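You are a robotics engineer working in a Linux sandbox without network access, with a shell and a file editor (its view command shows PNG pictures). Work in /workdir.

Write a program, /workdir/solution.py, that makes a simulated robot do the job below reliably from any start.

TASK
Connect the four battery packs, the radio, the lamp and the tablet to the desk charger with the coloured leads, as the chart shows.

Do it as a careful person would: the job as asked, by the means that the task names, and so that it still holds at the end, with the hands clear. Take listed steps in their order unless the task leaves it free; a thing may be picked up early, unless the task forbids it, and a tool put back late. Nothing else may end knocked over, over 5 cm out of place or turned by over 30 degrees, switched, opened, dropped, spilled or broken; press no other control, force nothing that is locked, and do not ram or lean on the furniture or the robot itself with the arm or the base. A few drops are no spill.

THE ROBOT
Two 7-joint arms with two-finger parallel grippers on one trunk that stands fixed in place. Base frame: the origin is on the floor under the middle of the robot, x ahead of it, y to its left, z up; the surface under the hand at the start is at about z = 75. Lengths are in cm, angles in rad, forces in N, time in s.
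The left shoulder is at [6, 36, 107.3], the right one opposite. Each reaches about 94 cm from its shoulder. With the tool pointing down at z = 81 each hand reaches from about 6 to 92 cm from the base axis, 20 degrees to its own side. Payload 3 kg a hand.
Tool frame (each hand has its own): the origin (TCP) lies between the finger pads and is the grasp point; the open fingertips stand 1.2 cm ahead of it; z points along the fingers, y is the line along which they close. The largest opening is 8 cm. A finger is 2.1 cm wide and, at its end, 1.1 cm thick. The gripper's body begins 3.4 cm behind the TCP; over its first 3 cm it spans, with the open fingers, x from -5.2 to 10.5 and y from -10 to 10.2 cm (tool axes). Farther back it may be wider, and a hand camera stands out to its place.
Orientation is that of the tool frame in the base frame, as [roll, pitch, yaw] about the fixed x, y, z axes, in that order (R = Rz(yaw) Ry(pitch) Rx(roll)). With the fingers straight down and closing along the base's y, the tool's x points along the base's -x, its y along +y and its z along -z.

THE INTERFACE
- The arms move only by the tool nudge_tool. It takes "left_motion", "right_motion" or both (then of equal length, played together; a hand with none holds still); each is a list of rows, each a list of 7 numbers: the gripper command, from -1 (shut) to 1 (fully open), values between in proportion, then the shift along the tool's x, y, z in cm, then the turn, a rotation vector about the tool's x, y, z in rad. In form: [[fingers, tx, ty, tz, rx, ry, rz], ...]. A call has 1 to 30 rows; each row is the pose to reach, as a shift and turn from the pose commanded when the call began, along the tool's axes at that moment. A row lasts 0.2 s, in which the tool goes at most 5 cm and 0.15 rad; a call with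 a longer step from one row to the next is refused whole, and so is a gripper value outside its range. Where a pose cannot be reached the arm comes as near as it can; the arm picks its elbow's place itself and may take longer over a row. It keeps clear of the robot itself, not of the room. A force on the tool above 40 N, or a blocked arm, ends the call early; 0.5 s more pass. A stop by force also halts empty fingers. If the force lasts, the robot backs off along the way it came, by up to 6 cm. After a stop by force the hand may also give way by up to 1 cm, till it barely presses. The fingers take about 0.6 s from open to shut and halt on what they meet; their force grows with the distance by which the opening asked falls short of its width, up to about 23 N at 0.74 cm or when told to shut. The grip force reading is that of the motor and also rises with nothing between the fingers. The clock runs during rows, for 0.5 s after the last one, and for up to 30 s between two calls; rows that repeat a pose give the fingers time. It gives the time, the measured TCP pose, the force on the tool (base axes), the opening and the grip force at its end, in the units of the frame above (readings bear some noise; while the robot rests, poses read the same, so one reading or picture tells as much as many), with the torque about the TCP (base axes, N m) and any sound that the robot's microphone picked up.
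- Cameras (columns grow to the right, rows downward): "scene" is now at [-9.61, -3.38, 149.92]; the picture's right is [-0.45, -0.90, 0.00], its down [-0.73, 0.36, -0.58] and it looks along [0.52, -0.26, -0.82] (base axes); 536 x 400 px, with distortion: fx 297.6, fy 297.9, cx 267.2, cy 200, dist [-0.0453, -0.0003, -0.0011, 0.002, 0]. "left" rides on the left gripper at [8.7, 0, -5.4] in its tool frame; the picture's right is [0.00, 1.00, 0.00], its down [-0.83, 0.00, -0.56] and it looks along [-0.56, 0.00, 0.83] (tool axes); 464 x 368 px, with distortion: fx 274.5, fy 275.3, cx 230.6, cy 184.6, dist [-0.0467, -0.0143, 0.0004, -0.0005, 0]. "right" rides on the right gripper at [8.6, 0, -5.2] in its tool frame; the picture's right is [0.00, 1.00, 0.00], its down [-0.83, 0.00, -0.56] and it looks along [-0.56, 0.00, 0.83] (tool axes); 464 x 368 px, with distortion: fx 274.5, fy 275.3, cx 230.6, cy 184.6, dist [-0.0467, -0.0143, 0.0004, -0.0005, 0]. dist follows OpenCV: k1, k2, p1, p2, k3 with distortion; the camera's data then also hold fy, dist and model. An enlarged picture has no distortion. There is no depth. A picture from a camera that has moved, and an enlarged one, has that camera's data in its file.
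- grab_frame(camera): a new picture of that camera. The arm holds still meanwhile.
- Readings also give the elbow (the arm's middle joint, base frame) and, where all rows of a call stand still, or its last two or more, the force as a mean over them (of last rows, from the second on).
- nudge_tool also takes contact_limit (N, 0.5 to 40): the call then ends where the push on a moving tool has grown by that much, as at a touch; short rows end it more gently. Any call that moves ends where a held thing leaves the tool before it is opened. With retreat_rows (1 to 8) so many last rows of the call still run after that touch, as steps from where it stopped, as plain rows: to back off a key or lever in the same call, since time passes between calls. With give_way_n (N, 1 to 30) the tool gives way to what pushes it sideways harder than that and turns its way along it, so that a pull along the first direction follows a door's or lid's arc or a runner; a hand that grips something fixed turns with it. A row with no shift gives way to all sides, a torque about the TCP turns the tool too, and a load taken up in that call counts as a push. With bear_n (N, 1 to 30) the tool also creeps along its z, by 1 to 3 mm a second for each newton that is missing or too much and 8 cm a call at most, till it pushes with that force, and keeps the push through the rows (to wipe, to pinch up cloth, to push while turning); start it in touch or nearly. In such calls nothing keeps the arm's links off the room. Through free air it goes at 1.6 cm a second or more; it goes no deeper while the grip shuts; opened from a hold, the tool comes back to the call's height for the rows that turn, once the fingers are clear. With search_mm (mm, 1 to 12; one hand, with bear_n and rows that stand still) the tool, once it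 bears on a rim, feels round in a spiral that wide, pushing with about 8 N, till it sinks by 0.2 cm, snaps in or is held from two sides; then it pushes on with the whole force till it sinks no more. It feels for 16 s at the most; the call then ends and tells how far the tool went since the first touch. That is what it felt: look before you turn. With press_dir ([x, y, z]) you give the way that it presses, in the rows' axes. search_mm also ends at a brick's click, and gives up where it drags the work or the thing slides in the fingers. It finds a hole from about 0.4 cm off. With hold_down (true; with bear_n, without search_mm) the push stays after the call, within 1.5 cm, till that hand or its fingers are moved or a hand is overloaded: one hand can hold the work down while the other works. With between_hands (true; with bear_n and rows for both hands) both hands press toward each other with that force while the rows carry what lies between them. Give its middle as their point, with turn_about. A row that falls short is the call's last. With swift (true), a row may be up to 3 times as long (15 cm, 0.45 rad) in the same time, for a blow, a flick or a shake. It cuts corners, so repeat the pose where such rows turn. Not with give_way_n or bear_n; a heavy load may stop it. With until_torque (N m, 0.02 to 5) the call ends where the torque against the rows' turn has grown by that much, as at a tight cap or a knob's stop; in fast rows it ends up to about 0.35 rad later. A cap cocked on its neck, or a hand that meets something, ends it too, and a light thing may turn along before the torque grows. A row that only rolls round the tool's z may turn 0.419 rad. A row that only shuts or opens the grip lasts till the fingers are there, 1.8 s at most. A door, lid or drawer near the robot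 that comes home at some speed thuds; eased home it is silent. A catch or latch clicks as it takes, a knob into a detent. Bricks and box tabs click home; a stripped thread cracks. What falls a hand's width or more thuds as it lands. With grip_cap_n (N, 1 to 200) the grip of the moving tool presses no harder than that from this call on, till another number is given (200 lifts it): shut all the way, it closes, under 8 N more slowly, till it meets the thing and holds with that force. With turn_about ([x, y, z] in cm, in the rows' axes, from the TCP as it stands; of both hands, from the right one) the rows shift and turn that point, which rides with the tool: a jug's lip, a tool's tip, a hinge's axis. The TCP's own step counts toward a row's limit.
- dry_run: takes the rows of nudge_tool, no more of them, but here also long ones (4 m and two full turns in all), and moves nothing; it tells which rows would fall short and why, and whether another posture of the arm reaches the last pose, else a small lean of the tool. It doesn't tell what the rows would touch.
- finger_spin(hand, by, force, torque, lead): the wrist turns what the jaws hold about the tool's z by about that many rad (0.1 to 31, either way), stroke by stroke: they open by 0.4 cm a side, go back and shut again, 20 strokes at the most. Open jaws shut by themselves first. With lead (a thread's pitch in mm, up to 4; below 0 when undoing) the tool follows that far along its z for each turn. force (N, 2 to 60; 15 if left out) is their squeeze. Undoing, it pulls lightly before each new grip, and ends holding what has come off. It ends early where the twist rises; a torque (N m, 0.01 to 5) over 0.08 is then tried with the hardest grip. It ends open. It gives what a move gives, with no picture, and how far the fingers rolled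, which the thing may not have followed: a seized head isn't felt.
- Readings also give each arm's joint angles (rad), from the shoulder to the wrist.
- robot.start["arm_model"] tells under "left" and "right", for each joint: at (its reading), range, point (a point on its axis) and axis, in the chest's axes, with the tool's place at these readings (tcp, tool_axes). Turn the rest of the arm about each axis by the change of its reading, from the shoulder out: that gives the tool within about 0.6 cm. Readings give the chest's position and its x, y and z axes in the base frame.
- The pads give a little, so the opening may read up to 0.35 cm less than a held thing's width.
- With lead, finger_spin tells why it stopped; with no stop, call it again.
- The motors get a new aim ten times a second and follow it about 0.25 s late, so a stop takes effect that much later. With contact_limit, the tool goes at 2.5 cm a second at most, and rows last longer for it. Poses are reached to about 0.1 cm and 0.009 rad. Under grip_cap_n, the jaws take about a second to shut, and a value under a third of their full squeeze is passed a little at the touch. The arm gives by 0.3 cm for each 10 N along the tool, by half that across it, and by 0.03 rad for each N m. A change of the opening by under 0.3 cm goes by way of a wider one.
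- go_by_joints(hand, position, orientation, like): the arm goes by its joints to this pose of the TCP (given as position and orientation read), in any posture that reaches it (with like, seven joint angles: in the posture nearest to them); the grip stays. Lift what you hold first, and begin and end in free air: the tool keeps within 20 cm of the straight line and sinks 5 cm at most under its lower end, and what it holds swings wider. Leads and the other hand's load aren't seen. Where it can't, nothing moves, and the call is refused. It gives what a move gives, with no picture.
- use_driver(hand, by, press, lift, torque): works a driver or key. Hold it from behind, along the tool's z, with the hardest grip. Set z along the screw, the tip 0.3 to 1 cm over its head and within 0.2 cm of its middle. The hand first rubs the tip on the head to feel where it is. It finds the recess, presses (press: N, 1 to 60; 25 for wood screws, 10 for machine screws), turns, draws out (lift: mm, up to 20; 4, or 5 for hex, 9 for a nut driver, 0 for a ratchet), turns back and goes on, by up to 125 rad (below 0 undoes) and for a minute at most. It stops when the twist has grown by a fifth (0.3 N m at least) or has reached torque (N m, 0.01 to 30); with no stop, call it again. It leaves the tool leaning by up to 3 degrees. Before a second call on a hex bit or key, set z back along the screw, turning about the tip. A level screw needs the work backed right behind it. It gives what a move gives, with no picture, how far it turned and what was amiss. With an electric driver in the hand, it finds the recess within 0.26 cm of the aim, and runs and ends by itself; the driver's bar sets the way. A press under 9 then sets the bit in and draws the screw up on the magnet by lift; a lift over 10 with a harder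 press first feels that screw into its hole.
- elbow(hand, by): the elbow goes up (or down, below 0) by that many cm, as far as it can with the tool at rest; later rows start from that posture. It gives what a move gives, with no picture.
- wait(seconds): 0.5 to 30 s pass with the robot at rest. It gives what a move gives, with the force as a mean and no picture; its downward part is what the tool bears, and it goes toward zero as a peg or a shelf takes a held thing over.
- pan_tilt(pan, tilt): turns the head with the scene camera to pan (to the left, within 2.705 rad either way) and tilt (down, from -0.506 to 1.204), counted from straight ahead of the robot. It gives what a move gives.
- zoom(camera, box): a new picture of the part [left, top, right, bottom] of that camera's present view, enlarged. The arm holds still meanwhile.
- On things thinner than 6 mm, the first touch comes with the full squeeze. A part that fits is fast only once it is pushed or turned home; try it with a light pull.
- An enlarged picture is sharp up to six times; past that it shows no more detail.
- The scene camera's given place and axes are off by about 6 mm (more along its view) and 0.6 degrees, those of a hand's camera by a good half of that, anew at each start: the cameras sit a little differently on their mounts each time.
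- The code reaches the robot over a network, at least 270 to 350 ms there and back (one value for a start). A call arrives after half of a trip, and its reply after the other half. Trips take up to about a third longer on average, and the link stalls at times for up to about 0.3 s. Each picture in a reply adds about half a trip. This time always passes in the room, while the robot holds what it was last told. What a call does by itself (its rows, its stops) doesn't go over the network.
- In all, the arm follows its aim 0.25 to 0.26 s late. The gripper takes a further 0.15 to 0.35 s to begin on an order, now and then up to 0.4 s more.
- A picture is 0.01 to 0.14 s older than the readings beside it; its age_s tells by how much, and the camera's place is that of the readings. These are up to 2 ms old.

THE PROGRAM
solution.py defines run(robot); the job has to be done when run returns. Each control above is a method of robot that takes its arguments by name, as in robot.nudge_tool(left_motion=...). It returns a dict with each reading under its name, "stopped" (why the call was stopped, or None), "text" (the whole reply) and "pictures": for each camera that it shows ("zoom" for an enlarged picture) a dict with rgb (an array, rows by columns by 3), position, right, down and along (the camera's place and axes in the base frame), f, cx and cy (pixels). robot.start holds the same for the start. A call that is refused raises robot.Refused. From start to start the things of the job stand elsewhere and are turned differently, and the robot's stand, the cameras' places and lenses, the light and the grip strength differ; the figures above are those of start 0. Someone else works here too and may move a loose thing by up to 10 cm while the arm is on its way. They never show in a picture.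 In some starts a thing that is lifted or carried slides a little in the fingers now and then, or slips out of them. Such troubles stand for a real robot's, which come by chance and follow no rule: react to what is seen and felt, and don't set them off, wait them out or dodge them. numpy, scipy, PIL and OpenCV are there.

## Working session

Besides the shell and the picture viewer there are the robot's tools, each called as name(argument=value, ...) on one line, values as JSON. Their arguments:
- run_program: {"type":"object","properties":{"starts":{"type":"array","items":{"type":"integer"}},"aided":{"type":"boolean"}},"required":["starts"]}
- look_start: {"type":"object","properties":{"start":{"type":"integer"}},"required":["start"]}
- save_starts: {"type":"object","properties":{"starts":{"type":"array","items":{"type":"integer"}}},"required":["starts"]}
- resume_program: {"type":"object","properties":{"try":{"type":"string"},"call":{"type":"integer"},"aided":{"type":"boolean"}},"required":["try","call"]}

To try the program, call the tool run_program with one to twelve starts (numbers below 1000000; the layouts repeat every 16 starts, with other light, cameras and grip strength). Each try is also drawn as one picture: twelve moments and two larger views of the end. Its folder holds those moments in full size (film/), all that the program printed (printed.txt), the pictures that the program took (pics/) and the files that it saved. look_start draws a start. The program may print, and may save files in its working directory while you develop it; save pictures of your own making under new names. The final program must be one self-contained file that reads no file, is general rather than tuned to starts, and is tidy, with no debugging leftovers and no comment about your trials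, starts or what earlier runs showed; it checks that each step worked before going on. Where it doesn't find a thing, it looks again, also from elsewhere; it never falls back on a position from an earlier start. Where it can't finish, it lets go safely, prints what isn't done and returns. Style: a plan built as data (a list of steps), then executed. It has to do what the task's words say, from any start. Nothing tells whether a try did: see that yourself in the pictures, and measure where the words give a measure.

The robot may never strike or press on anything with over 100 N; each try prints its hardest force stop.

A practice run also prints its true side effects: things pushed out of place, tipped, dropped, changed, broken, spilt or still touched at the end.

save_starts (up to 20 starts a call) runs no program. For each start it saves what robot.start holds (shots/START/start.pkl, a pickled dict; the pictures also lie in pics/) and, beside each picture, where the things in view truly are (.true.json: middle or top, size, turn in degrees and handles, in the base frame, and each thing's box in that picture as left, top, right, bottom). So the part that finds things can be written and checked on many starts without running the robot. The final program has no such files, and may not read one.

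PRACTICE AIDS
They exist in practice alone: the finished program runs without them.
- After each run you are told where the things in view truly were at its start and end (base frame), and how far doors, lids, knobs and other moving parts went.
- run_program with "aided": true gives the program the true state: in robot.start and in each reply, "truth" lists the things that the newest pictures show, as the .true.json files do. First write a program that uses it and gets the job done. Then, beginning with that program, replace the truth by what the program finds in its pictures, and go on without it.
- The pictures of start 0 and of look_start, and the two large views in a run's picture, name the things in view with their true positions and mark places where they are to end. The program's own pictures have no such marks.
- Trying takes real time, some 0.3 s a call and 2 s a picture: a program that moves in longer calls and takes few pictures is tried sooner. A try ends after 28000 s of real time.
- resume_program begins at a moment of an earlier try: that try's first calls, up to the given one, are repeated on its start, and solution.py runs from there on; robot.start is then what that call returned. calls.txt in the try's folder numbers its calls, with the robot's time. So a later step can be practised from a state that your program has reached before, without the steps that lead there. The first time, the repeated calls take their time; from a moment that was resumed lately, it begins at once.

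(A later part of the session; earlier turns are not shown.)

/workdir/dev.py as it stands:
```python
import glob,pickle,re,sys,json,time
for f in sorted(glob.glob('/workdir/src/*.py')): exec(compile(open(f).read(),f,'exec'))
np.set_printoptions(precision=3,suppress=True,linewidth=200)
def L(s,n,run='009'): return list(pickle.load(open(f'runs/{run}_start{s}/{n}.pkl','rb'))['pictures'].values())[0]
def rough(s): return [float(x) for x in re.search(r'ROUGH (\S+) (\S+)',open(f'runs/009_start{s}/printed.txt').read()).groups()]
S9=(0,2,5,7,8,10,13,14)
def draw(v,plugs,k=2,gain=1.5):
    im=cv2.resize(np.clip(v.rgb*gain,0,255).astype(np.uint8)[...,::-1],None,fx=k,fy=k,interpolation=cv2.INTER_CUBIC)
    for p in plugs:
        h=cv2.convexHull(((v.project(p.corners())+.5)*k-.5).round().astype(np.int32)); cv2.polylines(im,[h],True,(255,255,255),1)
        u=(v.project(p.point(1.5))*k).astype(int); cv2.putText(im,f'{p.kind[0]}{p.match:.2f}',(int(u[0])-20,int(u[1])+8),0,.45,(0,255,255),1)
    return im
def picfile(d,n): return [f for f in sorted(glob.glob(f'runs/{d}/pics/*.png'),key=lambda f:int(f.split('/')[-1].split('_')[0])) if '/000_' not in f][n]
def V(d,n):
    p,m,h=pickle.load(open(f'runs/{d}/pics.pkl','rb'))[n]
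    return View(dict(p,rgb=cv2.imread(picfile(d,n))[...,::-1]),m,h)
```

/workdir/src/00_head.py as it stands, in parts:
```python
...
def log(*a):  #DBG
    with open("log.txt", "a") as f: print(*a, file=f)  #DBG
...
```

View /workdir/m.png

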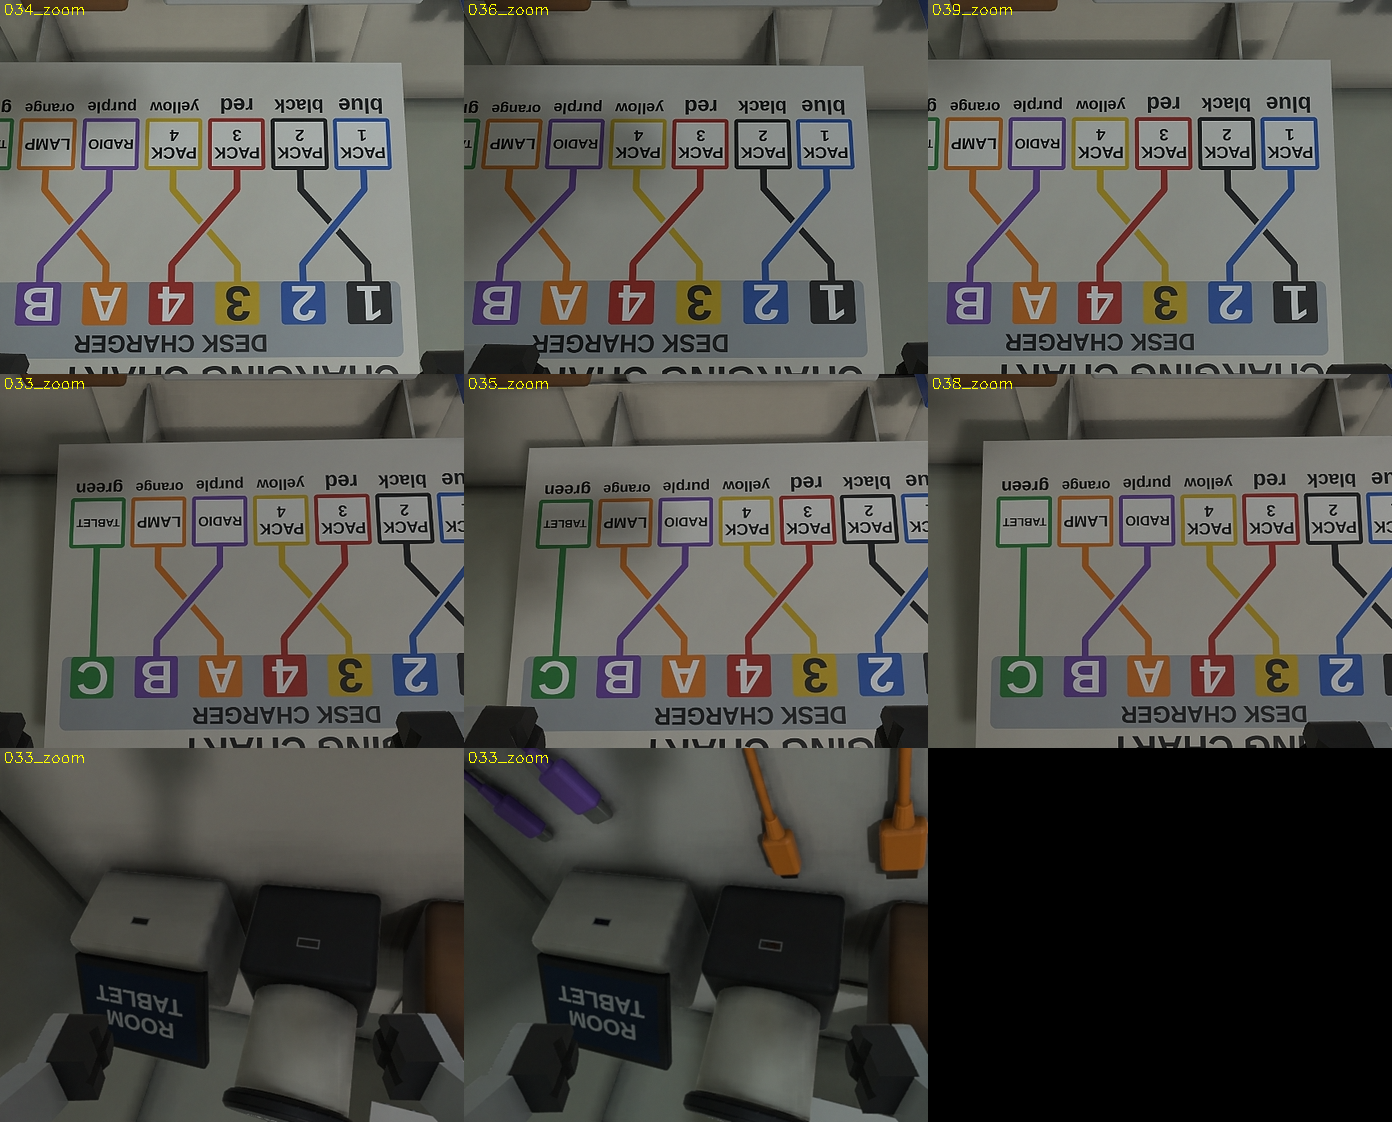

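```bash
cd /workdir && sed -n 1,150p runs/016_start0/log.txt | sed -e 's/ q \[[^]]*\]//' | cut -c1-230
```

```text
    4s <genexpr> [ 30.19  47.95 107.86] [ 0.  0. -0.] err [ 0.19 -0.05 -0.14] F [-0.6, 0.9, -0.4] w 8.01  
    7s <genexpr> [ 42.   -15.02 111.81] [ 0. -0. -0.] err [ 0.   -0.02 -0.19] F [0.2, 0.0, 0.2] w 7.99  
    PIC 0 survey
    10s <genexpr> [42.94 -4.89 98.51] [-0.  -0.   0.2] err [ 0.07  0.1  -0.09] F [-0.3, 0.1, 0.5] w 7.99  
    13s <genexpr> [55.83 -0.95 87.94] [-0.  -0.  -0.1] err [-0.06  0.04  0.18] F [0.0, 0.3, 0.7] w 7.99  
    PIC 1 find_sockets
    16s <genexpr> [52.63 -7.76 85.76] [ 0.5  -0.25  0.4 ] err [-0.08 -0.01  0.04] F [-0.6, -0.4, 0.1] w 7.99  
    PIC 2 find_sockets
    20s <genexpr> [55.46 -7.54 87.14] [-0.6  0.2  0.1] err [-0.02  0.06 -0.02] F [-0.1, 0.4, -0.4] w 7.99  
    PIC 3 find_sockets
    23s <genexpr> [ 50.46 -21.08  85.75] [0.   0.01 0.45] err [-0.05 -0.09  0.06] F [0.7, -0.1, -0.4] w 7.99  
    PIC 4 find_sockets
    26s <genexpr> [ 55.68 -27.62  87.15] [ 0.7 -0.2  0.1] err [-0.15 -0.11 -0.01] F [-0.5, -0.5, -0.7] w 7.99  
    PIC 5 find_sockets
    31s <genexpr> [ 56.1  -27.02  87.16] [-0.7   0.25  0.1 ] err [-0.05  0.07  0.12] F [0.7, 0.0, -0.1] w 7.99  
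    PIC 6 find_sockets
    35s <genexpr> [ 51.54 -38.81  86.44] [0.3 0.2 0.3] err [ 0.01 -0.11  0.08] F [0.3, -0.3, -0.3] w 7.99  
    PIC 7 find_sockets
    37s <genexpr> [ 50.89 -49.34  85.79] [-0.1   0.15  0.4 ] err [-0.21 -0.25 -0.11] F [0.0, -0.4, 1.2] w 7.99  
    PIC 8 find_sockets
    40s <genexpr> [ 54.25 -51.34  87.33] [-0.6  0.   0.1] err [-0.09 -0.08 -0.03] F [0.4, -0.2, 0.1] w 7.99  
    PIC 9 find_sockets
    43s <genexpr> [ 53.76 -51.42  86.8 ] [-0.3   0.25  0.2 ] err [0.05 0.05 0.1 ] F [0.4, 0.6, -0.5] w 7.99  
    PIC 10 find_sockets
calibrate [-0.19  0.07 -1.01  4.16  3.32  0.22] sd [0.02 0.05 0.02 0.04 0.03 0.05] res [0.01 0.01 0.52]
calibrate [-0.19  0.07 -1.01  4.21  3.3   0.18] sd [0.02 0.05 0.02 0.04 0.03 0.05] res [0.01 0.01 0.52]
sockets {'pack': 4, 'port': 5, 'usb': 3, 'radio': 1, 'lamp': 1, 'tablet': 1} [2, 2, 3, 3, 2, 3, 3, 3, 4, 5, 5, 4, 2, 3, 3] [0.75, 0.83, 1.16, 1.83, 0.4, 0.98, 0.77, 0.78, 0.79, 1.02, 1.03, 1.18, 1.02, 0.84, 0.91]
calibrate [-0.19  0.07 -1.01  4.2   3.29  0.18] sd [0.02 0.05 0.02 0.04 0.03 0.05] res [0.01 0.01 0.52]
sockets {'pack': 4, 'port': 5, 'usb': 3, 'radio': 1, 'lamp': 1, 'tablet': 1} [2, 2, 3, 3, 2, 3, 3, 3, 4, 5, 5, 4, 2, 3, 3] [0.75, 0.83, 1.16, 1.84, 0.4, 0.98, 0.77, 0.78, 0.79, 1.02, 1.03, 1.18, 1.02, 0.84, 0.9]
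    75s <genexpr> [ 50.73 -51.83  85.51] [-0.2   0.25  0.45] err [ 0.02 -0.16  0.03] F [-0.2, 0.6, -0.5] w 7.99  
    PIC 11 find_sockets
    77s <genexpr> [ 52.33 -46.13  86.99] [0.  0.1 0.2] err [-0.13 -0.12 -0.01] F [0.4, 1.0, -0.1] w 7.99  
    PIC 12 find_sockets
    80s <genexpr> [ 50.14 -35.86  85.7 ] [-0.2  -0.    0.45] err [-0.15 -0.13 -0.04] F [0.5, 0.1, 0.4] w 7.99  
    PIC 13 find_sockets
    82s <genexpr> [ 51.66 -28.02  86.49] [ 0.2 -0.   0.3] err [ 0.06 -0.03 -0.11] F [0.7, 0.2, -0.7] w 7.99  
    PIC 14 find_sockets
    85s <genexpr> [ 51.46 -15.8   86.57] [-0.2   0.01  0.3 ] err [-0.14  0.19 -0.03] F [-0.5, 1.0, -0.4] w 7.99  
    PIC 15 find_sockets
    87s <genexpr> [50.09 -4.88 85.82] [-0.    0.    0.45] err [-0.07  0.11  0.08] F [-0.1, 0.2, 0.5] w 7.99  
    PIC 16 find_sockets
    89s <genexpr> [51.58 -2.03 86.63] [ 0.2 -0.1  0.3] err [-0.21 -0.13  0.08] F [0.2, 1.7, 0.3] w 7.99  
    PIC 17 find_sockets
calibrate [-0.18  0.06 -1.    4.83  2.52 -0.4 ] sd [0.02 0.04 0.02 0.04 0.02 0.04] res [0.01 0.02 0.53]
calibrate [-0.18  0.06 -1.    4.82  2.75 -0.39] sd [0.02 0.04 0.02 0.04 0.02 0.04] res [0.01 0.02 0.54]
sockets {'pack': 4, 'port': 5, 'usb': 3, 'radio': 1, 'lamp': 1, 'tablet': 1} [4, 4, 5, 5, 2, 5, 5, 5, 6, 8, 7, 6, 4, 5, 4] [0.96, 0.83, 1.18, 1.83, 0.4, 1.25, 1.04, 1.38, 0.97, 1.04, 1.06, 1.18, 1.4, 0.87, 1.02]
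calibrate [-0.18  0.06 -1.    4.85  2.79 -0.39] sd [0.02 0.04 0.02 0.04 0.02 0.04] res [0.   0.02 0.54]
sockets {'pack': 4, 'port': 5, 'usb': 3, 'radio': 1, 'lamp': 1, 'tablet': 1} [4, 4, 5, 5, 2, 5, 5, 5, 6, 8, 7, 6, 4, 5, 4] [0.96, 0.83, 1.18, 1.83, 0.4, 1.24, 1.04, 1.38, 0.97, 1.04, 1.06, 1.19, 1.4, 0.87, 1.01]
    122s <genexpr> [ 51.73  -1.83 101.47] [ 0.2 -0.1  0.3] err [-0.06  0.07 -0.08] F [0.3, 0.3, -0.5] w 7.99  
    124s <genexpr> [ 49.91  -0.11 114.19] [0. 0. 0.] err [-0.09 -0.11  0.19] F [-0.7, -0.1, 0.5] w 7.99  
    PIC 18 survey
    127s <genexpr> [42.23 -5.4  98.46] [-0.  -0.   0.2] err [-0.18  0.07 -0.14] F [-0.2, -0.7, -0.1] w 7.99  
    129s <genexpr> [55.27 -1.36 88.02] [ 0.   0.  -0.1] err [-0.15  0.11  0.26] F [0.6, -1.1, 0.4] w 7.99  
    PIC 19 find_sockets
    132s <genexpr> [52.14 -8.35 85.76] [ 0.5  -0.25  0.4 ] err [-0.11 -0.12  0.04] F [0.7, 0.2, -0.2] w 7.99  
    PIC 20 find_sockets
    136s <genexpr> [55.01 -8.02 87.18] [-0.6  0.2  0.1] err [-0.01  0.05  0.02] F [0.4, -0.1, -0.1] w 7.99  
    PIC 21 find_sockets
    140s <genexpr> [ 50.12 -21.38  85.63] [-0.    0.    0.45] err [ 0.07  0.09 -0.06] F [0.2, -0.2, 1.0] w 7.99  
    PIC 22 find_sockets
    143s <genexpr> [ 55.33 -28.1   87.25] [ 0.7  -0.19  0.1 ] err [-0.04 -0.11  0.09] F [-0.8, 0.4, 0.0] w 7.99  
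    PIC 23 find_sockets
    148s <genexpr> [ 55.64 -27.57  86.99] [-0.7   0.25  0.1 ] err [-0.05  0.   -0.05] F [-0.4, -0.1, -0.6] w 7.99  
    PIC 24 find_sockets
    151s <genexpr> [ 51.2  -39.14  86.42] [0.3 0.2 0.3] err [0.14 0.04 0.06] F [-0.4, -0.1, -0.2] w 7.99  
    PIC 25 find_sockets
    154s <genexpr> [ 50.55 -49.42  85.86] [-0.1   0.15  0.4 ] err [-0.09  0.15 -0.04] F [-0.5, 0.7, 0.3] w 7.99  
    PIC 26 find_sockets
    157s <genexpr> [ 53.77 -51.68  87.38] [-0.6 -0.   0.1] err [-0.11  0.06  0.02] F [-0.5, -0.5, 0.0] w 7.99  
    PIC 27 find_sockets
    159s <genexpr> [ 53.2  -51.91  86.75] [-0.3   0.25  0.2 ] err [-0.04  0.04  0.05] F [0.4, 0.4, 0.0] w 7.99  
    PIC 28 find_sockets
calibrate [-0.16  0.06 -0.97  6.64  2.06 -0.67] sd [0.02 0.04 0.02 0.03 0.03 0.04] res [0.   0.02 0.37]
calibrate [-0.16  0.06 -0.97  6.64  2.32 -0.63] sd [0.02 0.04 0.02 0.03 0.03 0.05] res [0.   0.02 0.36]
sockets {'pack': 4, 'port': 5, 'usb': 3, 'radio': 1, 'lamp': 1, 'tablet': 1} [2, 2, 3, 3, 2, 3, 3, 3, 4, 5, 5, 4, 2, 3, 3] [0.78, 0.85, 1.13, 1.96, 0.35, 0.86, 0.74, 0.82, 1.07, 1.24, 0.9, 1.26, 1.1, 0.87, 1.0]
calibrate [-0.16  0.05 -0.97  6.04  2.16 -0.6 ] sd [0.02 0.04 0.02 0.03 0.03 0.05] res [0.   0.02 0.35]
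sockets {'pack': 4, 'port': 5, 'usb': 3, 'radio': 1, 'lamp': 1, 'tablet': 1} [2, 2, 3, 3, 2, 3, 3, 3, 4, 5, 5, 4, 2, 3, 4] [0.78, 0.84, 1.14, 1.96, 0.35, 0.86, 0.71, 0.82, 1.06, 1.25, 0.89, 1.25, 1.1, 0.87, 1.02]
    191s <genexpr> [ 50.72 -52.22  85.41] [-0.2   0.25  0.45] err [ 0.02 -0.07  0.02] F [-0.2, -0.7, 0.2] w 7.99  
    PIC 29 find_sockets
    194s <genexpr> [ 52.44 -46.32  87.05] [-0.   0.1  0.2] err [-0.01  0.17  0.13] F [0.3, -0.8, -0.7] w 7.99  
    PIC 30 find_sockets
    196s <genexpr> [ 50.1  -36.24  85.74] [-0.21  0.    0.45] err [-0.18 -0.03  0.08] F [0.0, -0.5, -0.9] w 7.99  
    PIC 31 find_sockets
    199s <genexpr> [ 51.6  -28.34  86.55] [0.2 0.  0.3] err [0.01 0.13 0.04] F [0.0, 0.3, -0.6] w 7.99  
    PIC 32 find_sockets
    201s <genexpr> [ 51.61 -16.5   86.3 ] [-0.2  0.   0.3] err [ 0.02 -0.03 -0.21] F [0.3, -0.5, 0.6] w 7.99  
    PIC 33 find_sockets
    203s <genexpr> [50.08 -5.53 85.51] [0.   0.01 0.45] err [-0.07 -0.06 -0.15] F [-0.8, 0.4, 0.7] w 7.99  
    PIC 34 find_sockets
    205s <genexpr> [51.65 -2.51 86.47] [ 0.2 -0.1  0.3] err [-0.13 -0.13  0.01] F [-0.4, 0.9, -0.8] w 7.99  
    PIC 35 find_sockets
calibrate [-0.16  0.08 -0.98  6.55  2.02 -0.74] sd [0.02 0.03 0.02 0.03 0.02 0.04] res [0.01 0.02 0.36]
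calibrate [-0.15  0.07 -0.99  6.01  1.94 -0.71] sd [0.02 0.03 0.02 0.03 0.02 0.04] res [0.01 0.02 0.36]
sockets {'pack': 4, 'port': 5, 'usb': 3, 'radio': 1, 'lamp': 1, 'tablet': 1} [4, 4, 5, 5, 2, 5, 5, 5, 6, 7, 8, 6, 4, 5, 5] [0.94, 0.85, 1.13, 1.95, 0.34, 0.9, 0.97, 1.4, 1.11, 1.2, 0.93, 1.26, 1.09, 0.93, 1.02]
calibrate [-0.15  0.07 -0.99  6.02  1.92 -0.71] sd [0.02 0.03 0.02 0.03 0.02 0.04] res [0.01 0.02 0.35]
sockets {'pack': 4, 'port': 5, 'usb': 3, 'radio': 1, 'lamp': 1, 'tablet': 1} [4, 4, 5, 5, 2, 5, 5, 5, 6, 7, 8, 6, 4, 5, 5] [0.94, 0.83, 1.12, 1.95, 0.34, 0.9, 0.98, 1.41, 1.12, 1.2, 0.94, 1.24, 1.09, 0.93, 1.04]
    238s <genexpr> [ 51.72  -2.48 101.51] [ 0.2 -0.1  0.3] err [-0.06 -0.1   0.05] F [0.3, -0.7, 0.9] w 7.99  
    240s <genexpr> [ 36.08   0.07 110.2 ] [-0. -0.  0.] err [0.08 0.07 0.2 ] F [0.2, -0.5, 0.1] w 7.99  
    PIC 36 survey
    243s <genexpr> [42.65 -5.43 98.74] [0.  0.  0.2] err [ 0.05 -0.01  0.14] F [1.5, -0.1, 0.1] w 7.99  
    245s <genexpr> [55.64 -1.42 87.93] [ 0.   0.  -0.1] err [ 0.03 -0.    0.17] F [0.3, -0.4, 0.3] w 7.99  
    PIC 37 find_sockets
    248s <genexpr> [52.55 -8.19 85.74] [ 0.5  -0.25  0.4 ] err [ 0.11 -0.02  0.02] F [-0.1, -0.2, -0.5] w 7.99  
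    PIC 38 find_sockets
    252s <genexpr> [55.15 -8.06 87.23] [-0.6  0.2  0.1] err [-0.06 -0.04  0.07] F [-0.2, -0.6, 0.4] w 7.99  
    PIC 39 find_sockets
    255s <genexpr> [ 50.11 -21.35  85.63] [0.   0.   0.45] err [-0.13  0.07 -0.06] F [0.4, 0.0, 0.4] w 7.99  
    PIC 40 find_sockets
    259s <genexpr> [ 55.49 -27.82  87.11] [ 0.7 -0.2  0.1] err [-0.07  0.12 -0.05] F [0.2, 0.7, -0.3] w 7.99  
    PIC 41 find_sockets
    263s <genexpr> [ 55.8  -27.57  87.12] [-0.7   0.25  0.1 ] err [-0.08 -0.05  0.08] F [0.8, 1.1, -0.4] w 7.99  
    PIC 42 find_sockets
    267s <genexpr> [ 51.28 -39.15  86.44] [0.3  0.21 0.3 ] err [ 0.03 -0.02  0.08] F [0.4, -0.2, -0.6] w 7.99  
    PIC 43 find_sockets
    269s <genexpr> [ 50.95 -49.61  85.96] [-0.1   0.15  0.4 ] err [ 0.12 -0.09  0.06] F [0.7, -0.1, 0.4] w 7.99  
    PIC 44 find_sockets
    272s <genexpr> [ 54.1  -51.77  87.49] [-0.6  0.   0.1] err [ 0.03 -0.08  0.13] F [-0.2, 0.1, 0.3] w 7.99  
    PIC 45 find_sockets
    275s <genexpr> [ 53.48 -51.9   86.75] [-0.3   0.25  0.2 ] err [0.05 0.   0.05] F [0.5, -0.1, -0.5] w 7.99  
    PIC 46 find_sockets
calibrate [-0.13  0.08 -0.98  6.19 -0.   -0.24] sd [0.03 0.05 0.02 0.04 0.03 0.05] res [0.   0.02 0.03]
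calibrate [-0.13  0.07 -0.98  6.12 -0.09 -0.2 ] sd [0.03 0.05 0.02 0.04 0.03 0.05] res [0.   0.02 0.03]
sockets {'pack': 4, 'port': 4, 'usb': 3, 'radio': 1, 'lamp': 1, 'tablet': 1} [2, 2, 3, 3, 3, 3, 3, 4, 5, 5, 4, 2, 3, 3] [0.74, 0.83, 1.03, 1.97, 0.87, 0.74, 0.77, 1.04, 1.15, 1.05, 1.23, 1.09, 0.97, 1.03]
DESK [-0.13  0.07 -0.98  0.01 -0.   -0.  ] 56.522885038238 75.00756181591024 [[ 56.52  56.52  56.53  56.52  56.53  56.53  56.53  56.52  56.51  56.51  56.51  56.59  56.53  56.52]
 [  3.73   0.32  -3.09  -6.49 -14.5  -17.4  -20.3  -23.2  -27.1  -30.   -32.89 -41.7  -51.31 -60.71]
 [ 78.57  78.58  78.6   78.61  78.61  78.61  78.61  78.61  78.61  78.61  78.62  78.57  78.6   78.61]]
    304s <genexpr> [ 44.53 -29.16 115.63] [0.  0.  0.5] err [ 0.02 -0.06  0.02] F [0.8, -0.6, 0.5] w 7.99  
    PIC 47 read_chart
CHART {'red': ('port 4', 'pack 3'), 'orange': ('port A', 'lamp'), 'yellow': ('port 3', 'pack 4'), 'green': ('port C', 'tablet'), 'blue': ('port 2', 'pack 1'), 'purple': ('port B', 'radio'), 'black': ('port 1', 'pack 2')}
    309s <genexpr> [44.61 -3.   97.67] [-0.    0.   -0.25] err [ 0.02 -0.23 -0.06] F [-0.3, -0.1, -0.6] w 7.99  
    PIC 48 look
TINT [118.35 114.12 107.03]
      cand 1.37 [red round [ 51.21 -17.68  75.53] ypr [ 0.17  0.   -0.05] m0.91]
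      cand 1.33 [red round [ 50.59 -12.9   75.53] ypr [ 0.19  0.   -0.06] m0.91]
      cand 0.83 [red round [ 47.64 -13.39  75.56] ypr [-2.99 -0.    0.12] m0.75]
      cand 0.78 [red round [ 48.34 -18.1   75.55] ypr [-3.02 -0.01  0.1 ] m0.74]
      cand 1.35 [yellow round [47.91  2.05 75.54] ypr [-0.09  0.    0.03] m0.92]
      cand 1.32 [yellow round [47.45 -2.76 75.56] ypr [-0.1   0.   -0.02] m0.92]
      cand 0.79 [yellow round [44.34 -2.43 75.57] ypr [ 3.03  0.01 -0.05] m0.74]
      cand 0.78 [yellow round [44.79  2.3  75.57] ypr [ 3.07 -0.   -0.09] m0.74]
      cand 0.72 [blue round [ 39.25 -24.12  75.48] ypr [-0.39 -0.02 -0.14] m0.31]
      cand 1.35 [black round [53.91 -3.66 75.54] ypr [0.18 0.01 0.02] m0.91]
      cand 1.34 [black round [54.94 -8.28 75.52] ypr [ 0.19  0.01 -0.05] m0.91]
      cand 0.96 [black round [ 55.68 -23.96  75.58] ypr [-1.67 -0.02  0.01] m0.65]
      cand 0.89 [black round [52.16 -8.74 75.55] ypr [-3.   -0.    0.09] m0.77]
    315s <genexpr> [ 44.48 -29.04  97.9 ] [-0.    0.   -0.25] err [-0.11  0.15  0.17] F [0.6, -0.4, -0.1] w 7.99  
    PIC 49 look
      cand 1.36 [red round [ 51.17 -17.61  75.53] ypr [0.2  0.01 0.05] m0.91]
      cand 1.36 [red round [ 50.53 -12.84  75.53] ypr [0.22 0.01 0.05] m0.91]
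      cand 0.86 [red round [ 48.29 -18.26  75.56] ypr [-2.91  0.   -0.09] m0.76]
```

```bash
cd /workdir && cat > lg.sh <<'E'
#!/bin/bash
# lg.sh run_dir from to
sed -n "$2,$3p" runs/$1/log.txt | grep -v " cand " | sed -E 's/ q \[[^]]*\]//; s/<genexpr> //; s/ err \[[^]]*\]//; s/ +/ /g; s/\[ /[/g; s/ \]/]/g' | cut -c1-${4:-210}
E
chmod +x lg.sh; grep -n "^STEP\|^PLAN" runs/016_start0/log.txt | cut -c1-40 | tr '\n' ';'; echo; a=$(grep -n "^PLAN" runs/016_start0/log.txt | cut -d: -f1); ./lg.sh 016_start0 $a $((a+125))
```

```text
243:PLAN [('plu', 'port 1'), ('plu', 'pa;244:STEP port 1 black misses 0;271:STEP port 1 black misses 0;303:STEP pack 2 black misses 0;333:STEP port 4 red misses 0;365:STEP pack 3 red misses 0;381:STEP pack 3 red misses 1;400:STEP pack 3 red misses 2;432:STEP pack 4 yellow misses 0;464:STEP port 3 yellow misses 0;494:STEP lamp orange misses 0;527:STEP port A orange misses 0;557:STEP port C green misses 0;588:STEP tablet green misses 0;617:STEP port 2 blue misses 0;648:STEP pack 1 blue misses 0;676:STEP port B purple misses 0;707:STEP radio purple misses 0;
PLAN [('plu', 'port 1'), ('plu', 'pack 2'), ('plu', 'port 4'), ('plu', 'pack 3'), ('plu', 'pack 4'), ('plu', 'port 3'), ('plu', 'lamp'), ('plu', 'port A'), ('plu', 'port C'), ('plu', 'tablet'), ('plu', 'port 2'
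STEP port 1 black misses 0
 355s [51.47 -8.57 91.9] [-0. 0. -0.25] F [-0.1, 0.3, -0.4] w 7.99 
 PIC 51 look
 found {'port 1': black round [55.08 -8.33 75.61] ypr [0.18 -0. 0.11] m0.86, 'pack 2': black round [53.95 -3.73 75.63] ypr [0.17 0. -0.12] m0.79}
 grasp black round [55.08 -8.33 75.61] ypr [0.18 -0. 0.11] m0.86 port 1 ([0.0, 0.48, 0.0, 1.85, 0.0, 1.2, 0.0], 0.1)
 361s [53.2 -8.83 81.2] [0.18 -0. 0.47] F [-0.4, -1.0, 0.1] w 2.32 
 PIC 52 look
 grasp black round [54.65 -8.34 76.92] ypr [0.2 -0.36 0.13] m0.61 port 1 ([0.0, 0.35, 0.0, 2.05, 0.0, 1.2, 0.0], 0.1)
 364s [52.78 -8.76 78.68] [0.2 -0. 0.35] F [0.4, -0.3, 0.6] w 2.32 
 367s [52.8 -8.79 77.15] [0.2 -0. 0.35] F [0.4, -0.3, -0.1] w 2.32 
 touch 0.08 off [0.08 -0.07 0.08]
 369s [52.8 -8.78 77.17] [0.2 -0. 0.35] F [0.2, -0.5, 0.4] w 1.01 
 372s [49.79 -8.77 79.01] [0.2 -0. 0.35] F [0.2, -0.2, 0.5] w 1.01 
 grasp black round [53.94 -3.7 75.63] ypr [0.2 0. 0.] m0.00 pack 2 ([0.0, 0.35, 0.0, 1.85, 0.0, 1.2, 0.0], 0.0)
 379s [43.4 -14.61 82.95] [0. 0. 0.15] F [0.4, -0.2, 0.2] w 1.01 
 PIC 53 look
 held black round [45.21 -14.61 82.33] ypr [0. -0.16 -0.] m0.00 -> black round [45.42 -14.62 81.4] ypr [0.01 0.04 -0.] m0.56 by [0.06 -0.01 -0.94]
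TROUBLE the plug isn't seen between the fingers
 383s [45.01 -11.06 79.82] [-0. 0. 0.] F [0.3, 0.4, 0.6] w 1.01 
 386s [44.94 -11.06 77.71] [-0. -0. 0.] F [-0.9, 0.1, -0.3] w 1.01 stopped in row 9 (right hand): the force on the tool changed by as much as was asked; the commanded pose now l 
 387s [44.93 -11.09 77.91] [-0. -0. 0.] F [0.7, 0.8, -0.8] w 1.01 
 389s [44.93 -11.09 77.91] [-0. -0. 0.] F [-0.7, -0.2, 0.0] w 1.91 
 391s [45.03 -10.98 80.09] [-0. -0. 0.] F [-0.3, 1.3, -0.2] w 1.91 
STEP port 1 black misses 0
 393s [47.68 -11.1 91.55] [0. 0. -0.25] F [-0.1, 0.8, 0.1] w 8.03 
 PIC 54 look
 found {'port 1': black round [47.96 -12.55 75.57] ypr [-0.03 0. 0.09] m0.89, 'pack 2': black round [53.62 -4.04 75.62] ypr [0.02 0. -0.09] m0.83}
 grasp black round [47.96 -12.55 75.57] ypr [-0.03 0. 0.09] m0.89 port 1 ([0.0, 0.48, 0.12, 1.85, 0.0, 1.2, 0.3], 0.87)
 399s [46.2 -12.32 81.18] [-0.03 0.12 0.48] F [0.4, 0.3, 0.1] w 2.41 
 PIC 55 look
 grasp black round [48.01 -12.57 75.34] ypr [-0.04 0.05 0.22] m0.79 port 1 ([0.0, 0.48, 0.12, 1.85, 0.0, 1.2, 0.3], 0.88)
 402s [46.22 -12.15 78.36] [-0.04 0.12 0.48] F [-1.0, -0.5, 0.7] w 2.41 
 405s [46.22 -12.15 76.78] [-0.04 0.12 0.47] F [-0.1, -0.2, 0.1] w 2.41 stopped in row 10 (right hand): the force on the tool changed by as much as was asked; the commanded pose now 
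 touch -0.05 off [0.04 -0.13 -0.05]
 406s [46.22 -12.15 76.78] [-0.04 0.12 0.48] F [-0.1, 0.6, 0.4] w 2.41 
 408s [46.26 -12.08 76.78] [-0.04 0.12 0.47] F [0.2, -1.1, 0.6] w 1.42 
 410s [46.24 -12.07 76.85] [-0.04 0.12 0.48] F [-0.3, 1.0, 2.6] w 1.03 
 412s [46.22 -12.16 78.54] [-0.04 0.12 0.47] F [0.1, -0.1, 0.4] w 1.03 
 grasp black round [53.62 -4.01 75.62] ypr [0.05 0. 0.] m0.00 pack 2 ([0.0, 0.35, 0.0, 1.85, 0.0, 1.2, 0.0], 0.04)
 417s [43.52 -14.5 83.03] [-0. -0. -0.1] F [0.0, 0.6, 0.3] w 1.02 
 PIC 56 look
 held black round [44.18 -14.5 80.76] ypr [0. 0.62 0.] m0.00 -> black round [44.18 -14.49 80.78] ypr [0. 0.65 0.] m0.89 by [-0.01 0. 0.02]
 patch 0.58 lean 0
 419s [49.91 -14.47 80.95] [-0. 0. 0.57] F [-0.1, -0.7, 1.1] w 1.02 
 422s [52.86 -14.37 79.99] [-0. 0. 0.56] F [0.5, 0.2, 0.2] w 1.02 
 423s [52.94 -14.52 79.98] [-0. -0. 0.56] F [0.7, 0.4, -0.1] w 1.02 
 428s [54.72 -14.49 79.88] [0. -0.01 0.55] F [-0.3, -0.8, 0.0] w 1.0 stopped in row 18 (right hand): the force on the tool changed by as much as was asked; the commanded pose now ['heard: snap']
 pushed ['snap'] [0.07 0.03 -0.12]
DONE port 1
 430s [54.84 -14.52 79.97] [0. -0. 0.56] F [0.9, -0.1, 0.6] w 1.38 
 432s [53.52 -14.55 81.83] [0. -0. 0.56] F [-0.2, -0.9, 0.3] w 1.38 
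STEP pack 2 black misses 0
 435s [51.57 -4.17 91.81] [-0. 0. -0.24] F [0.3, 0.2, 0.7] w 7.97 
 PIC 57 look
 found {'pack 2': black round [53.75 -3.95 75.62] ypr [0.04 0. 0.13] m0.86}
 grasp black round [53.75 -3.95 75.62] ypr [0.04 0. 0.13] m0.86 pack 2 ([0.0, 0.35, 0.0, 1.85, 0.0, 1.2, 0.0], 0.0)
 440s [51.9 -4.13 81.27] [0.03 0. 0.36] F [0.1, -0.5, -0.3] w 2.3 
 PIC 58 look
 grasp black round [53.83 -3.89 75.29] ypr [0.05 -0.05 0.19] m0.77 pack 2 ([0.0, 0.35, 0.0, 1.85, 0.0, 1.2, 0.0], 0.0)
 444s [51.96 -4.13 78.27] [0.04 0. 0.35] F [-0.6, 0.8, 0.4] w 2.3 
 446s [52.11 -4.06 76.49] [0.04 0. 0.35] F [-2.9, 0.0, 2.9] w 2.3 stopped in row 10 (right hand): the force on the tool passed its limit at 40 N (the readings are from after th 
 touch -0.0 off [0.13 -0.08 -0.]
 447s [52.16 -3.96 76.6] [0.04 0. 0.35] F [0.3, -0.2, 0.5] w 2.3 
 450s [52.15 -3.96 76.63] [0.04 0. 0.35] F [-0.5, -0.2, 1.3] w 0.99 
 452s [49.89 -4.06 78.33] [0.04 0. 0.36] F [-0.4, 0.6, 0.0] w 0.99 
 458s [43.64 0.31 83.05] [0. 0. -0.1] F [0.1, 0.0, -0.4] w 0.99 
 PIC 59 look
 held black round [44.56 0.31 81.11] ypr [0. 0.41 -0.] m0.00 -> black round [44.61 0.31 81.18] ypr [0. 0.45 -0.] m0.97 by [0.02 -0. 0.08]
 patch 0.9 lean 0
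 461s [50.03 0.23 80.87] [0. 0. 0.35] F [-0.1, -0.1, 0.0] w 0.99 
 463s [53.04 0.25 79.94] [-0. -0. 0.35] F [0.6, -1.0, 0.0] w 0.98 
 465s [53. 0.38 79.82] [-0. -0. 0.35] F [0.3, -0.4, -0.8] w 0.98 
 470s [55.1 0.35 79.69] [-0. 0. 0.34] F [-1.3, -0.8, 0.2] w 0.99 stopped in row 20 (right hand): the force on the tool changed by as much as was asked; the commanded pose now ['heard: snap']
 pushed ['snap'] [0.26 0.02 -0.17]
DONE pack 2
 471s [55.1 0.35 79.69] [-0. 0.01 0.34] F [0.0, 0.2, -0.3] w 1.42 
 473s [54.4 0.37 81.69] [-0. 0.01 0.34] F [0.3, 0.6, -0.1] w 1.42 
STEP port 4 red misses 0
 476s [51.82 -17.72 91.63] [0. -0. -0.25] F [-0.1, 0.2, 0.6] w 7.96 
 PIC 60 look
 found {'port 4': red round [51.24 -17.63 75.54] ypr [0.18 -0.01 -0.] m0.96, 'pack 3': red round [50.74 -12.93 75.52] ypr [0.14 -0.02 0.1] m0.75}
 grasp red round [51.24 -17.63 75.54] ypr [0.18 -0.01 -0.] m0.96 port 4 ([0.0, 0.35, 0.0, 1.85, 0.0, 1.2, 0.0], 0.08)
 482s [49.38 -17.9 80.86] [0.17 0.01 0.35] F [0.1, -0.2, 0.2] w 2.29 
 PIC 61 look
 grasp red round [51.23 -17.62 75.48] ypr [0.17 0.08 -0.02] m0.92 port 4 ([0.0, 0.35, 0.0, 1.85, 0.0, 1.2, 0.0], 0.08)
 485s [49.41 -18.01 77.95] [0.17 0.01 0.35] F [-0.2, 0.5, 0.9] w 2.29 
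 488s [49.46 -17.86 76.49] [0.18 0. 0.35] F [0.0, -0.4, 1.3] w 2.29 stopped in row 10 (right hand): the force on the tool changed by as much as was asked; the commanded pose now 
 touch -0.0 off [0.05 0.08 -0.]
 489s [49.51 -17.89 76.61] [0.17 0.01 0.35] F [-0.2, 0.0, -0.3] w 2.29 
 491s [49.51 -17.88 76.6] [0.17 0.01 0.35] F [-0.3, -1.0, -0.2] w 1.0 
 493s [49.48 -18. 78.35] [0.17 0.01 0.35] F [0.7, 0.2, -0.5] w 1.0 
 grasp red round [50.74 -12.92 75.49] ypr [0.15 0. 0.] m0.00 pack 3 ([0.0, 0.35, 0.0, 1.85, 0.0, 1.2, 0.3], 0.1)
 500s [43.48 -23.31 82.87] [-0. 0. -0.1] F [0.6, -0.2, 0.3] w 1.0 
 PIC 62 look
 held red round [44.56 -23.31 81.1] ypr [-0. 0.53 -0.] m0.00 -> red round [44.44 -23.32 80.93] ypr [-0. 0.52 -0.] m0.88 by [-0.01 -0. -0.21]
 patch 0.98 lean 0
 502s [49.88 -23.32 80.79] [-0. -0.01 0.43] F [0.5, -0.1, -0.5] w 1.0 
 505s [52.83 -23.33 79.76] [0. -0.01 0.42] F [0.3, 0.0, 0.0] w 1.0 
 506s [52.92 -23.22 79.75] [-0. 0. 0.43] F [-0.6, -0.2, -0.4] w 1.0 
 509s [53.79 -23.19 79.83] [0. 0. 0.42] F [-2.3, 0.6, 1.4] w 1.0 stopped in row 11 (right hand): the force on the tool changed by as much as was asked; the commanded pose now 
 pushed [] [-0.93 0. 0.01]
 514s [54.74 -23.15 79.62] [-0. 0.01 0.39] F [-0.3, -0.1, -1.2] w 1.0 stopped in row 2 (right hand): it sank and bears again, or is held from two sides; the commanded pose is now t ['the right tool went since t
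 searched ['snap'] [-0.01 0.03 -0.25]
DONE port 4
 516s [54.74 -23.15 79.62] [-0. 0. 0.4] F [-0.5, 0.7, 0.5] w 1.38 
 518s [53.9 -23.1 81.58] [-0. 0. 0.4] F [-0.8, 0.7, -0.6] w 1.38 
STEP pack 3 red misses 0
 521s [51.69 -13.05 91.8] [-0. -0. -0.24] F [0.3, 0.3, 0.3] w 7.97 
 PIC 63 look
```

```bash
cd /workdir && sed -i 's/; s\/ +\/ \/g;/; s\/ +\/ \/g; s\/stopped in row ([0-9]+) \\(right hand\\): the force on the tool changed by as much as was asked; the commanded pose now ?l?\/TOUCH \\1\/; s\/stopped in row ([0-9]+) \\(right hand\\): \/STOP \\1 \/;/' lg.sh && ./lg.sh 016_start0 365 410 170; grep -n "limit at 40" runs/016_start0/log.txt | cut -c1-100; grep -n "pushed\|searched\|  held\|patch" runs/016_start0/log.txt | sed -E 's/held.*->/held/' | cut -c1-150
```

```text
STEP pack 3 red misses 0
 521s [51.69 -13.05 91.8] [-0. -0. -0.24] F [0.3, 0.3, 0.3] w 7.97 
 PIC 63 look
 found {'pack 3': red round [50.77 -12.98 75.5] ypr [0.12 -0.03 -0.] m0.86}
 grasp red round [50.77 -12.98 75.5] ypr [0.12 -0.03 -0.] m0.86 pack 3 ([0.0, 0.2, 0.0, 1.85, 0.45, 1.2, 0.3], 0.76)
 526s [48.65 -12.97 81.43] [0.11 -0. 0.2] F [-0.1, 1.1, 0.1] w 2.28 
 PIC 64 look
 grasp red round [50.71 -12.96 75.43] ypr [0.14 0.16 -0.04] m0.66 pack 3 ([0.0, 0.35, 0.0, 2.05, 0.0, 1.2, 0.3], 0.41)
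 530s [48.68 -12.95 77.9] [0.14 -0. 0.35] F [-0.1, -0.2, 0.4] w 2.28 
 532s [48.72 -13.01 77.18] [0.14 -0. 0.35] F [2.1, -0.9, 1.2] w 2.29 TOUCH 7 
 touch 0.69 off [0.06 -0.07 0.69]
TROUBLE something is under the fingers
STEP pack 3 red misses 1
 535s [51.44 -13.17 91.69] [0. -0. -0.26] F [0.4, 0.1, 0.2] w 8.0 
 PIC 65 look
 found {'pack 3': red round [50.73 -12.82 75.51] ypr [0.15 -0.02 0.] m0.85}
 grasp red round [50.73 -12.82 75.51] ypr [0.15 -0.02 0.] m0.85 pack 3 ([0.0, 0.48, 0.0, 1.85, 0.0, 1.2, 0.3], 2.24)
 540s [48.79 -12.79 81.08] [0.15 0. 0.48] F [0.6, 0.3, 0.3] w 2.3 
 PIC 66 look
 grasp red round [50.72 -12.81 75.42] ypr [0.16 0.07 -0.02] m0.64 pack 3 ([0.0, 0.2, 0.0, 1.85, 0.45, 1.2, 0.3], 2.23)
 544s [48.81 -12.67 78.27] [0.16 -0. 0.2] F [-0.8, -0.3, 0.4] w 2.3 
 546s [48.8 -12.76 77.49] [0.16 0. 0.2] F [0.4, -0.8, 1.5] w 2.29 TOUCH 7 
 touch 0.65 off [-0.05 0.04 0.65]
 547s [48.8 -12.77 77.51] [0.16 0. 0.2] F [0.2, -0.2, 1.0] w 2.29 
 550s [48.81 -12.77 77.52] [0.16 0. 0.2] F [-0.6, -0.2, 0.8] w 0.04 
 552s [48.8 -12.77 77.52] [0.16 0. 0.2] F [-0.5, 0.2, 0.1] w 2.12 
TROUBLE the fingers don't hold the plug alone
STEP pack 3 red misses 2
 554s [51.77 -13. 91.64] [0. 0. -0.25] F [0.5, 0.1, 0.0] w 8.01 
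 PIC 67 look
 found {'pack 3': red round [50.49 -9.87 75.54] ypr [0.68 -0.01 -0.] m0.96}
 grasp red round [50.49 -9.87 75.54] ypr [0.68 -0.01 -0.] m0.96 pack 3 ([-0.15, 0.35, 0.0, 2.3, 0.0, 1.2, 0.0], 3.09)
 560s [48.62 -11.24 80.96] [0.52 -0. 0.35] F [0.0, 1.2, 0.7] w 2.58 
 PIC 68 look
316:    446s <genexpr> [52.11 -4.06 76.49] [0.04 0.   0.35] err [ 0.13 -0.08  0.5 ] F [-2.9, 0.0, 2.
540:    746s <genexpr> [ 44.78 -47.02  76.5 ] [-0.35 -0.    0.35] err [0.11 0.01 0.51] F [-0.8, 0.2,
659:    925s <genexpr> [ 43.72 -30.4   76.5 ] [-0.59  0.    0.35] err [ 0.03 -0.03  0.51] F [0.1, 0.
264:    held black round [ 45.42 -14.62  81.4 ] ypr [ 0.01  0.04 -0.  ] m0.56 by [ 0.06 -0.01 -0.94]
293:    held black round [ 44.18 -14.49  80.78] ypr [0.   0.65 0.  ] m0.89 by [-0.01  0.    0.02]
294:    patch 0.58 lean 0
299:    pushed ['snap'] [ 0.07  0.03 -0.12]
323:    held black round [44.61  0.31 81.18] ypr [ 0.    0.45 -0.  ] m0.97 by [ 0.02 -0.    0.08]
324:    patch 0.9 lean 0
329:    pushed ['snap'] [ 0.26  0.02 -0.17]
353:    held red round [ 44.44 -23.32  80.93] ypr [-0.    0.52 -0.  ] m0.88 by [-0.01 -0.   -0.21]
354:    patch 0.98 lean 0
359:    pushed [] [-0.93  0.    0.01]
361:    searched ['snap'] [-0.01  0.03 -0.25]
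420:    held red round [44.71 -3.16 80.7 ] ypr [ 0.    0.52 -0.01] m0.90 by [-0.02 -0.01 -0.34]
421:    patch 0.56 lean 0
426:    pushed [] [-1.03  0.   -0.18]
428:    searched ['snap'] [-0.12  0.02 -0.38]
454:    held yellow round [44.84 -6.51 81.31] ypr [0.01 0.48 0.  ] m0.92 by [ 0.02 -0.    0.28]
455:    patch 1.37 lean 0
460:    pushed ['snap'] [-0.08  0.02 -0.07]
484:    held yellow round [ 44.65 -20.57  81.26] ypr [ 0.    0.51 -0.01] m0.90 by [-0.   -0.   -0.11]
485:    patch 0.96 lean 0
490:    pushed ['snap'] [ 0.01  0.02 -0.16]
515:    held orange small [ 44.19 -51.39  80.81] ypr [-0.01  0.71 -0.01] m0.91 by [ 0.01  0.   -0.07]
516:    patch 0.62 lean 0
521:    pushed [] [-0.66 -0.06  0.11]
523:    searched ['snap'] [-0.01  0.04 -0.03]
547:    held orange flat [ 44.51 -27.13  81.18] ypr [ 0.    0.51 -0.  ] m0.90 by [ 0.01 -0.   -0.04]
548:    patch 0.91 lean 0
553:    pushed ['snap'] [ 0.01  0.03 -0.01]
578:    held green flat [ 44.61 -33.03  80.86] ypr [-0.01  0.71 -0.  ] m0.90 by [ 0.02  0.   -0.08]
579:    patch 0.65 lean 0
584:    pushed ['snap'] [-0.13 -0.03 -0.12]
607:    held green small [ 44.17 -58.1   80.66] ypr [-0.01  0.73 -0.01] m0.92 by [ 0.01  0.   -0.11]
608:    patch 0.49 lean 4
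613:    pushed ['snap'] [-0.01  0.01 -0.14]
638:    held blue round [ 44.7  -17.44  81.16] ypr [-0.    0.49 -0.  ] m0.94 by [ 0.   -0.    0.03]
639:    patch 1.41 lean 0
644:    pushed ['snap'] [ 0.01 -0.01 -0.07]
666:    held blue round [44.86  3.79 81.37] ypr [0.01 0.47 0.  ] m0.95 by [ 0.01 -0.01  0.03]
667:    patch 1.45 lean 0
672:    pushed ['snap'] [-0.04 -0.   -0.02]
697:    held purple flat [ 44.66 -30.04  80.87] ypr [0.   0.49 0.  ] m0.94 by [ 0.03 -0.01  0.02]
698:    patch 0.61 lean 0
703:    pushed ['snap'] [0.02 0.   0.03]
725:    held purple small [ 44.41 -41.87  80.75] ypr [-0.01  0.63 -0.  ] m0.93 by [ 0.02  0.01 -0.01]
726:    patch 0.62 lean 0
731:    pushed ['snap'] [-0.1   0.   -0.03]
```

```bash
cd /workdir && cat > sh.py <<'E'
# sh.py run cols gain n...
import sys
from dev import *
d,cols,gain=sys.argv[1],int(sys.argv[2]),float(sys.argv[3]); ims=[]
for n in sys.argv[4:]:
    dd,n=(n.split(':') if ':' in n else (d,n))
    im=np.clip(cv2.imread(picfile(dd,int(n)))*gain,0,255).astype(np.uint8)
    cv2.putText(im,str(n),(3,16),0,0.6,(0,255,255),2); ims.append(im)
while len(ims)%cols: ims.append(np.zeros_like(ims[0]))
H=max(i.shape[0] for i in ims);W=max(i.shape[1] for i in ims)
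ims=[np.pad(i,((0,H-i.shape[0]),(0,W-i.shape[1]),(0,0))) for i in ims]
cv2.imwrite('m.png',np.vstack([np.hstack(ims[i:i+cols]) for i in range(0,len(ims),cols)]))
E
python sh.py 016_start0 3 1.5 51 52 53 63 64 65 66 67 68
```

```text
(no output)
```

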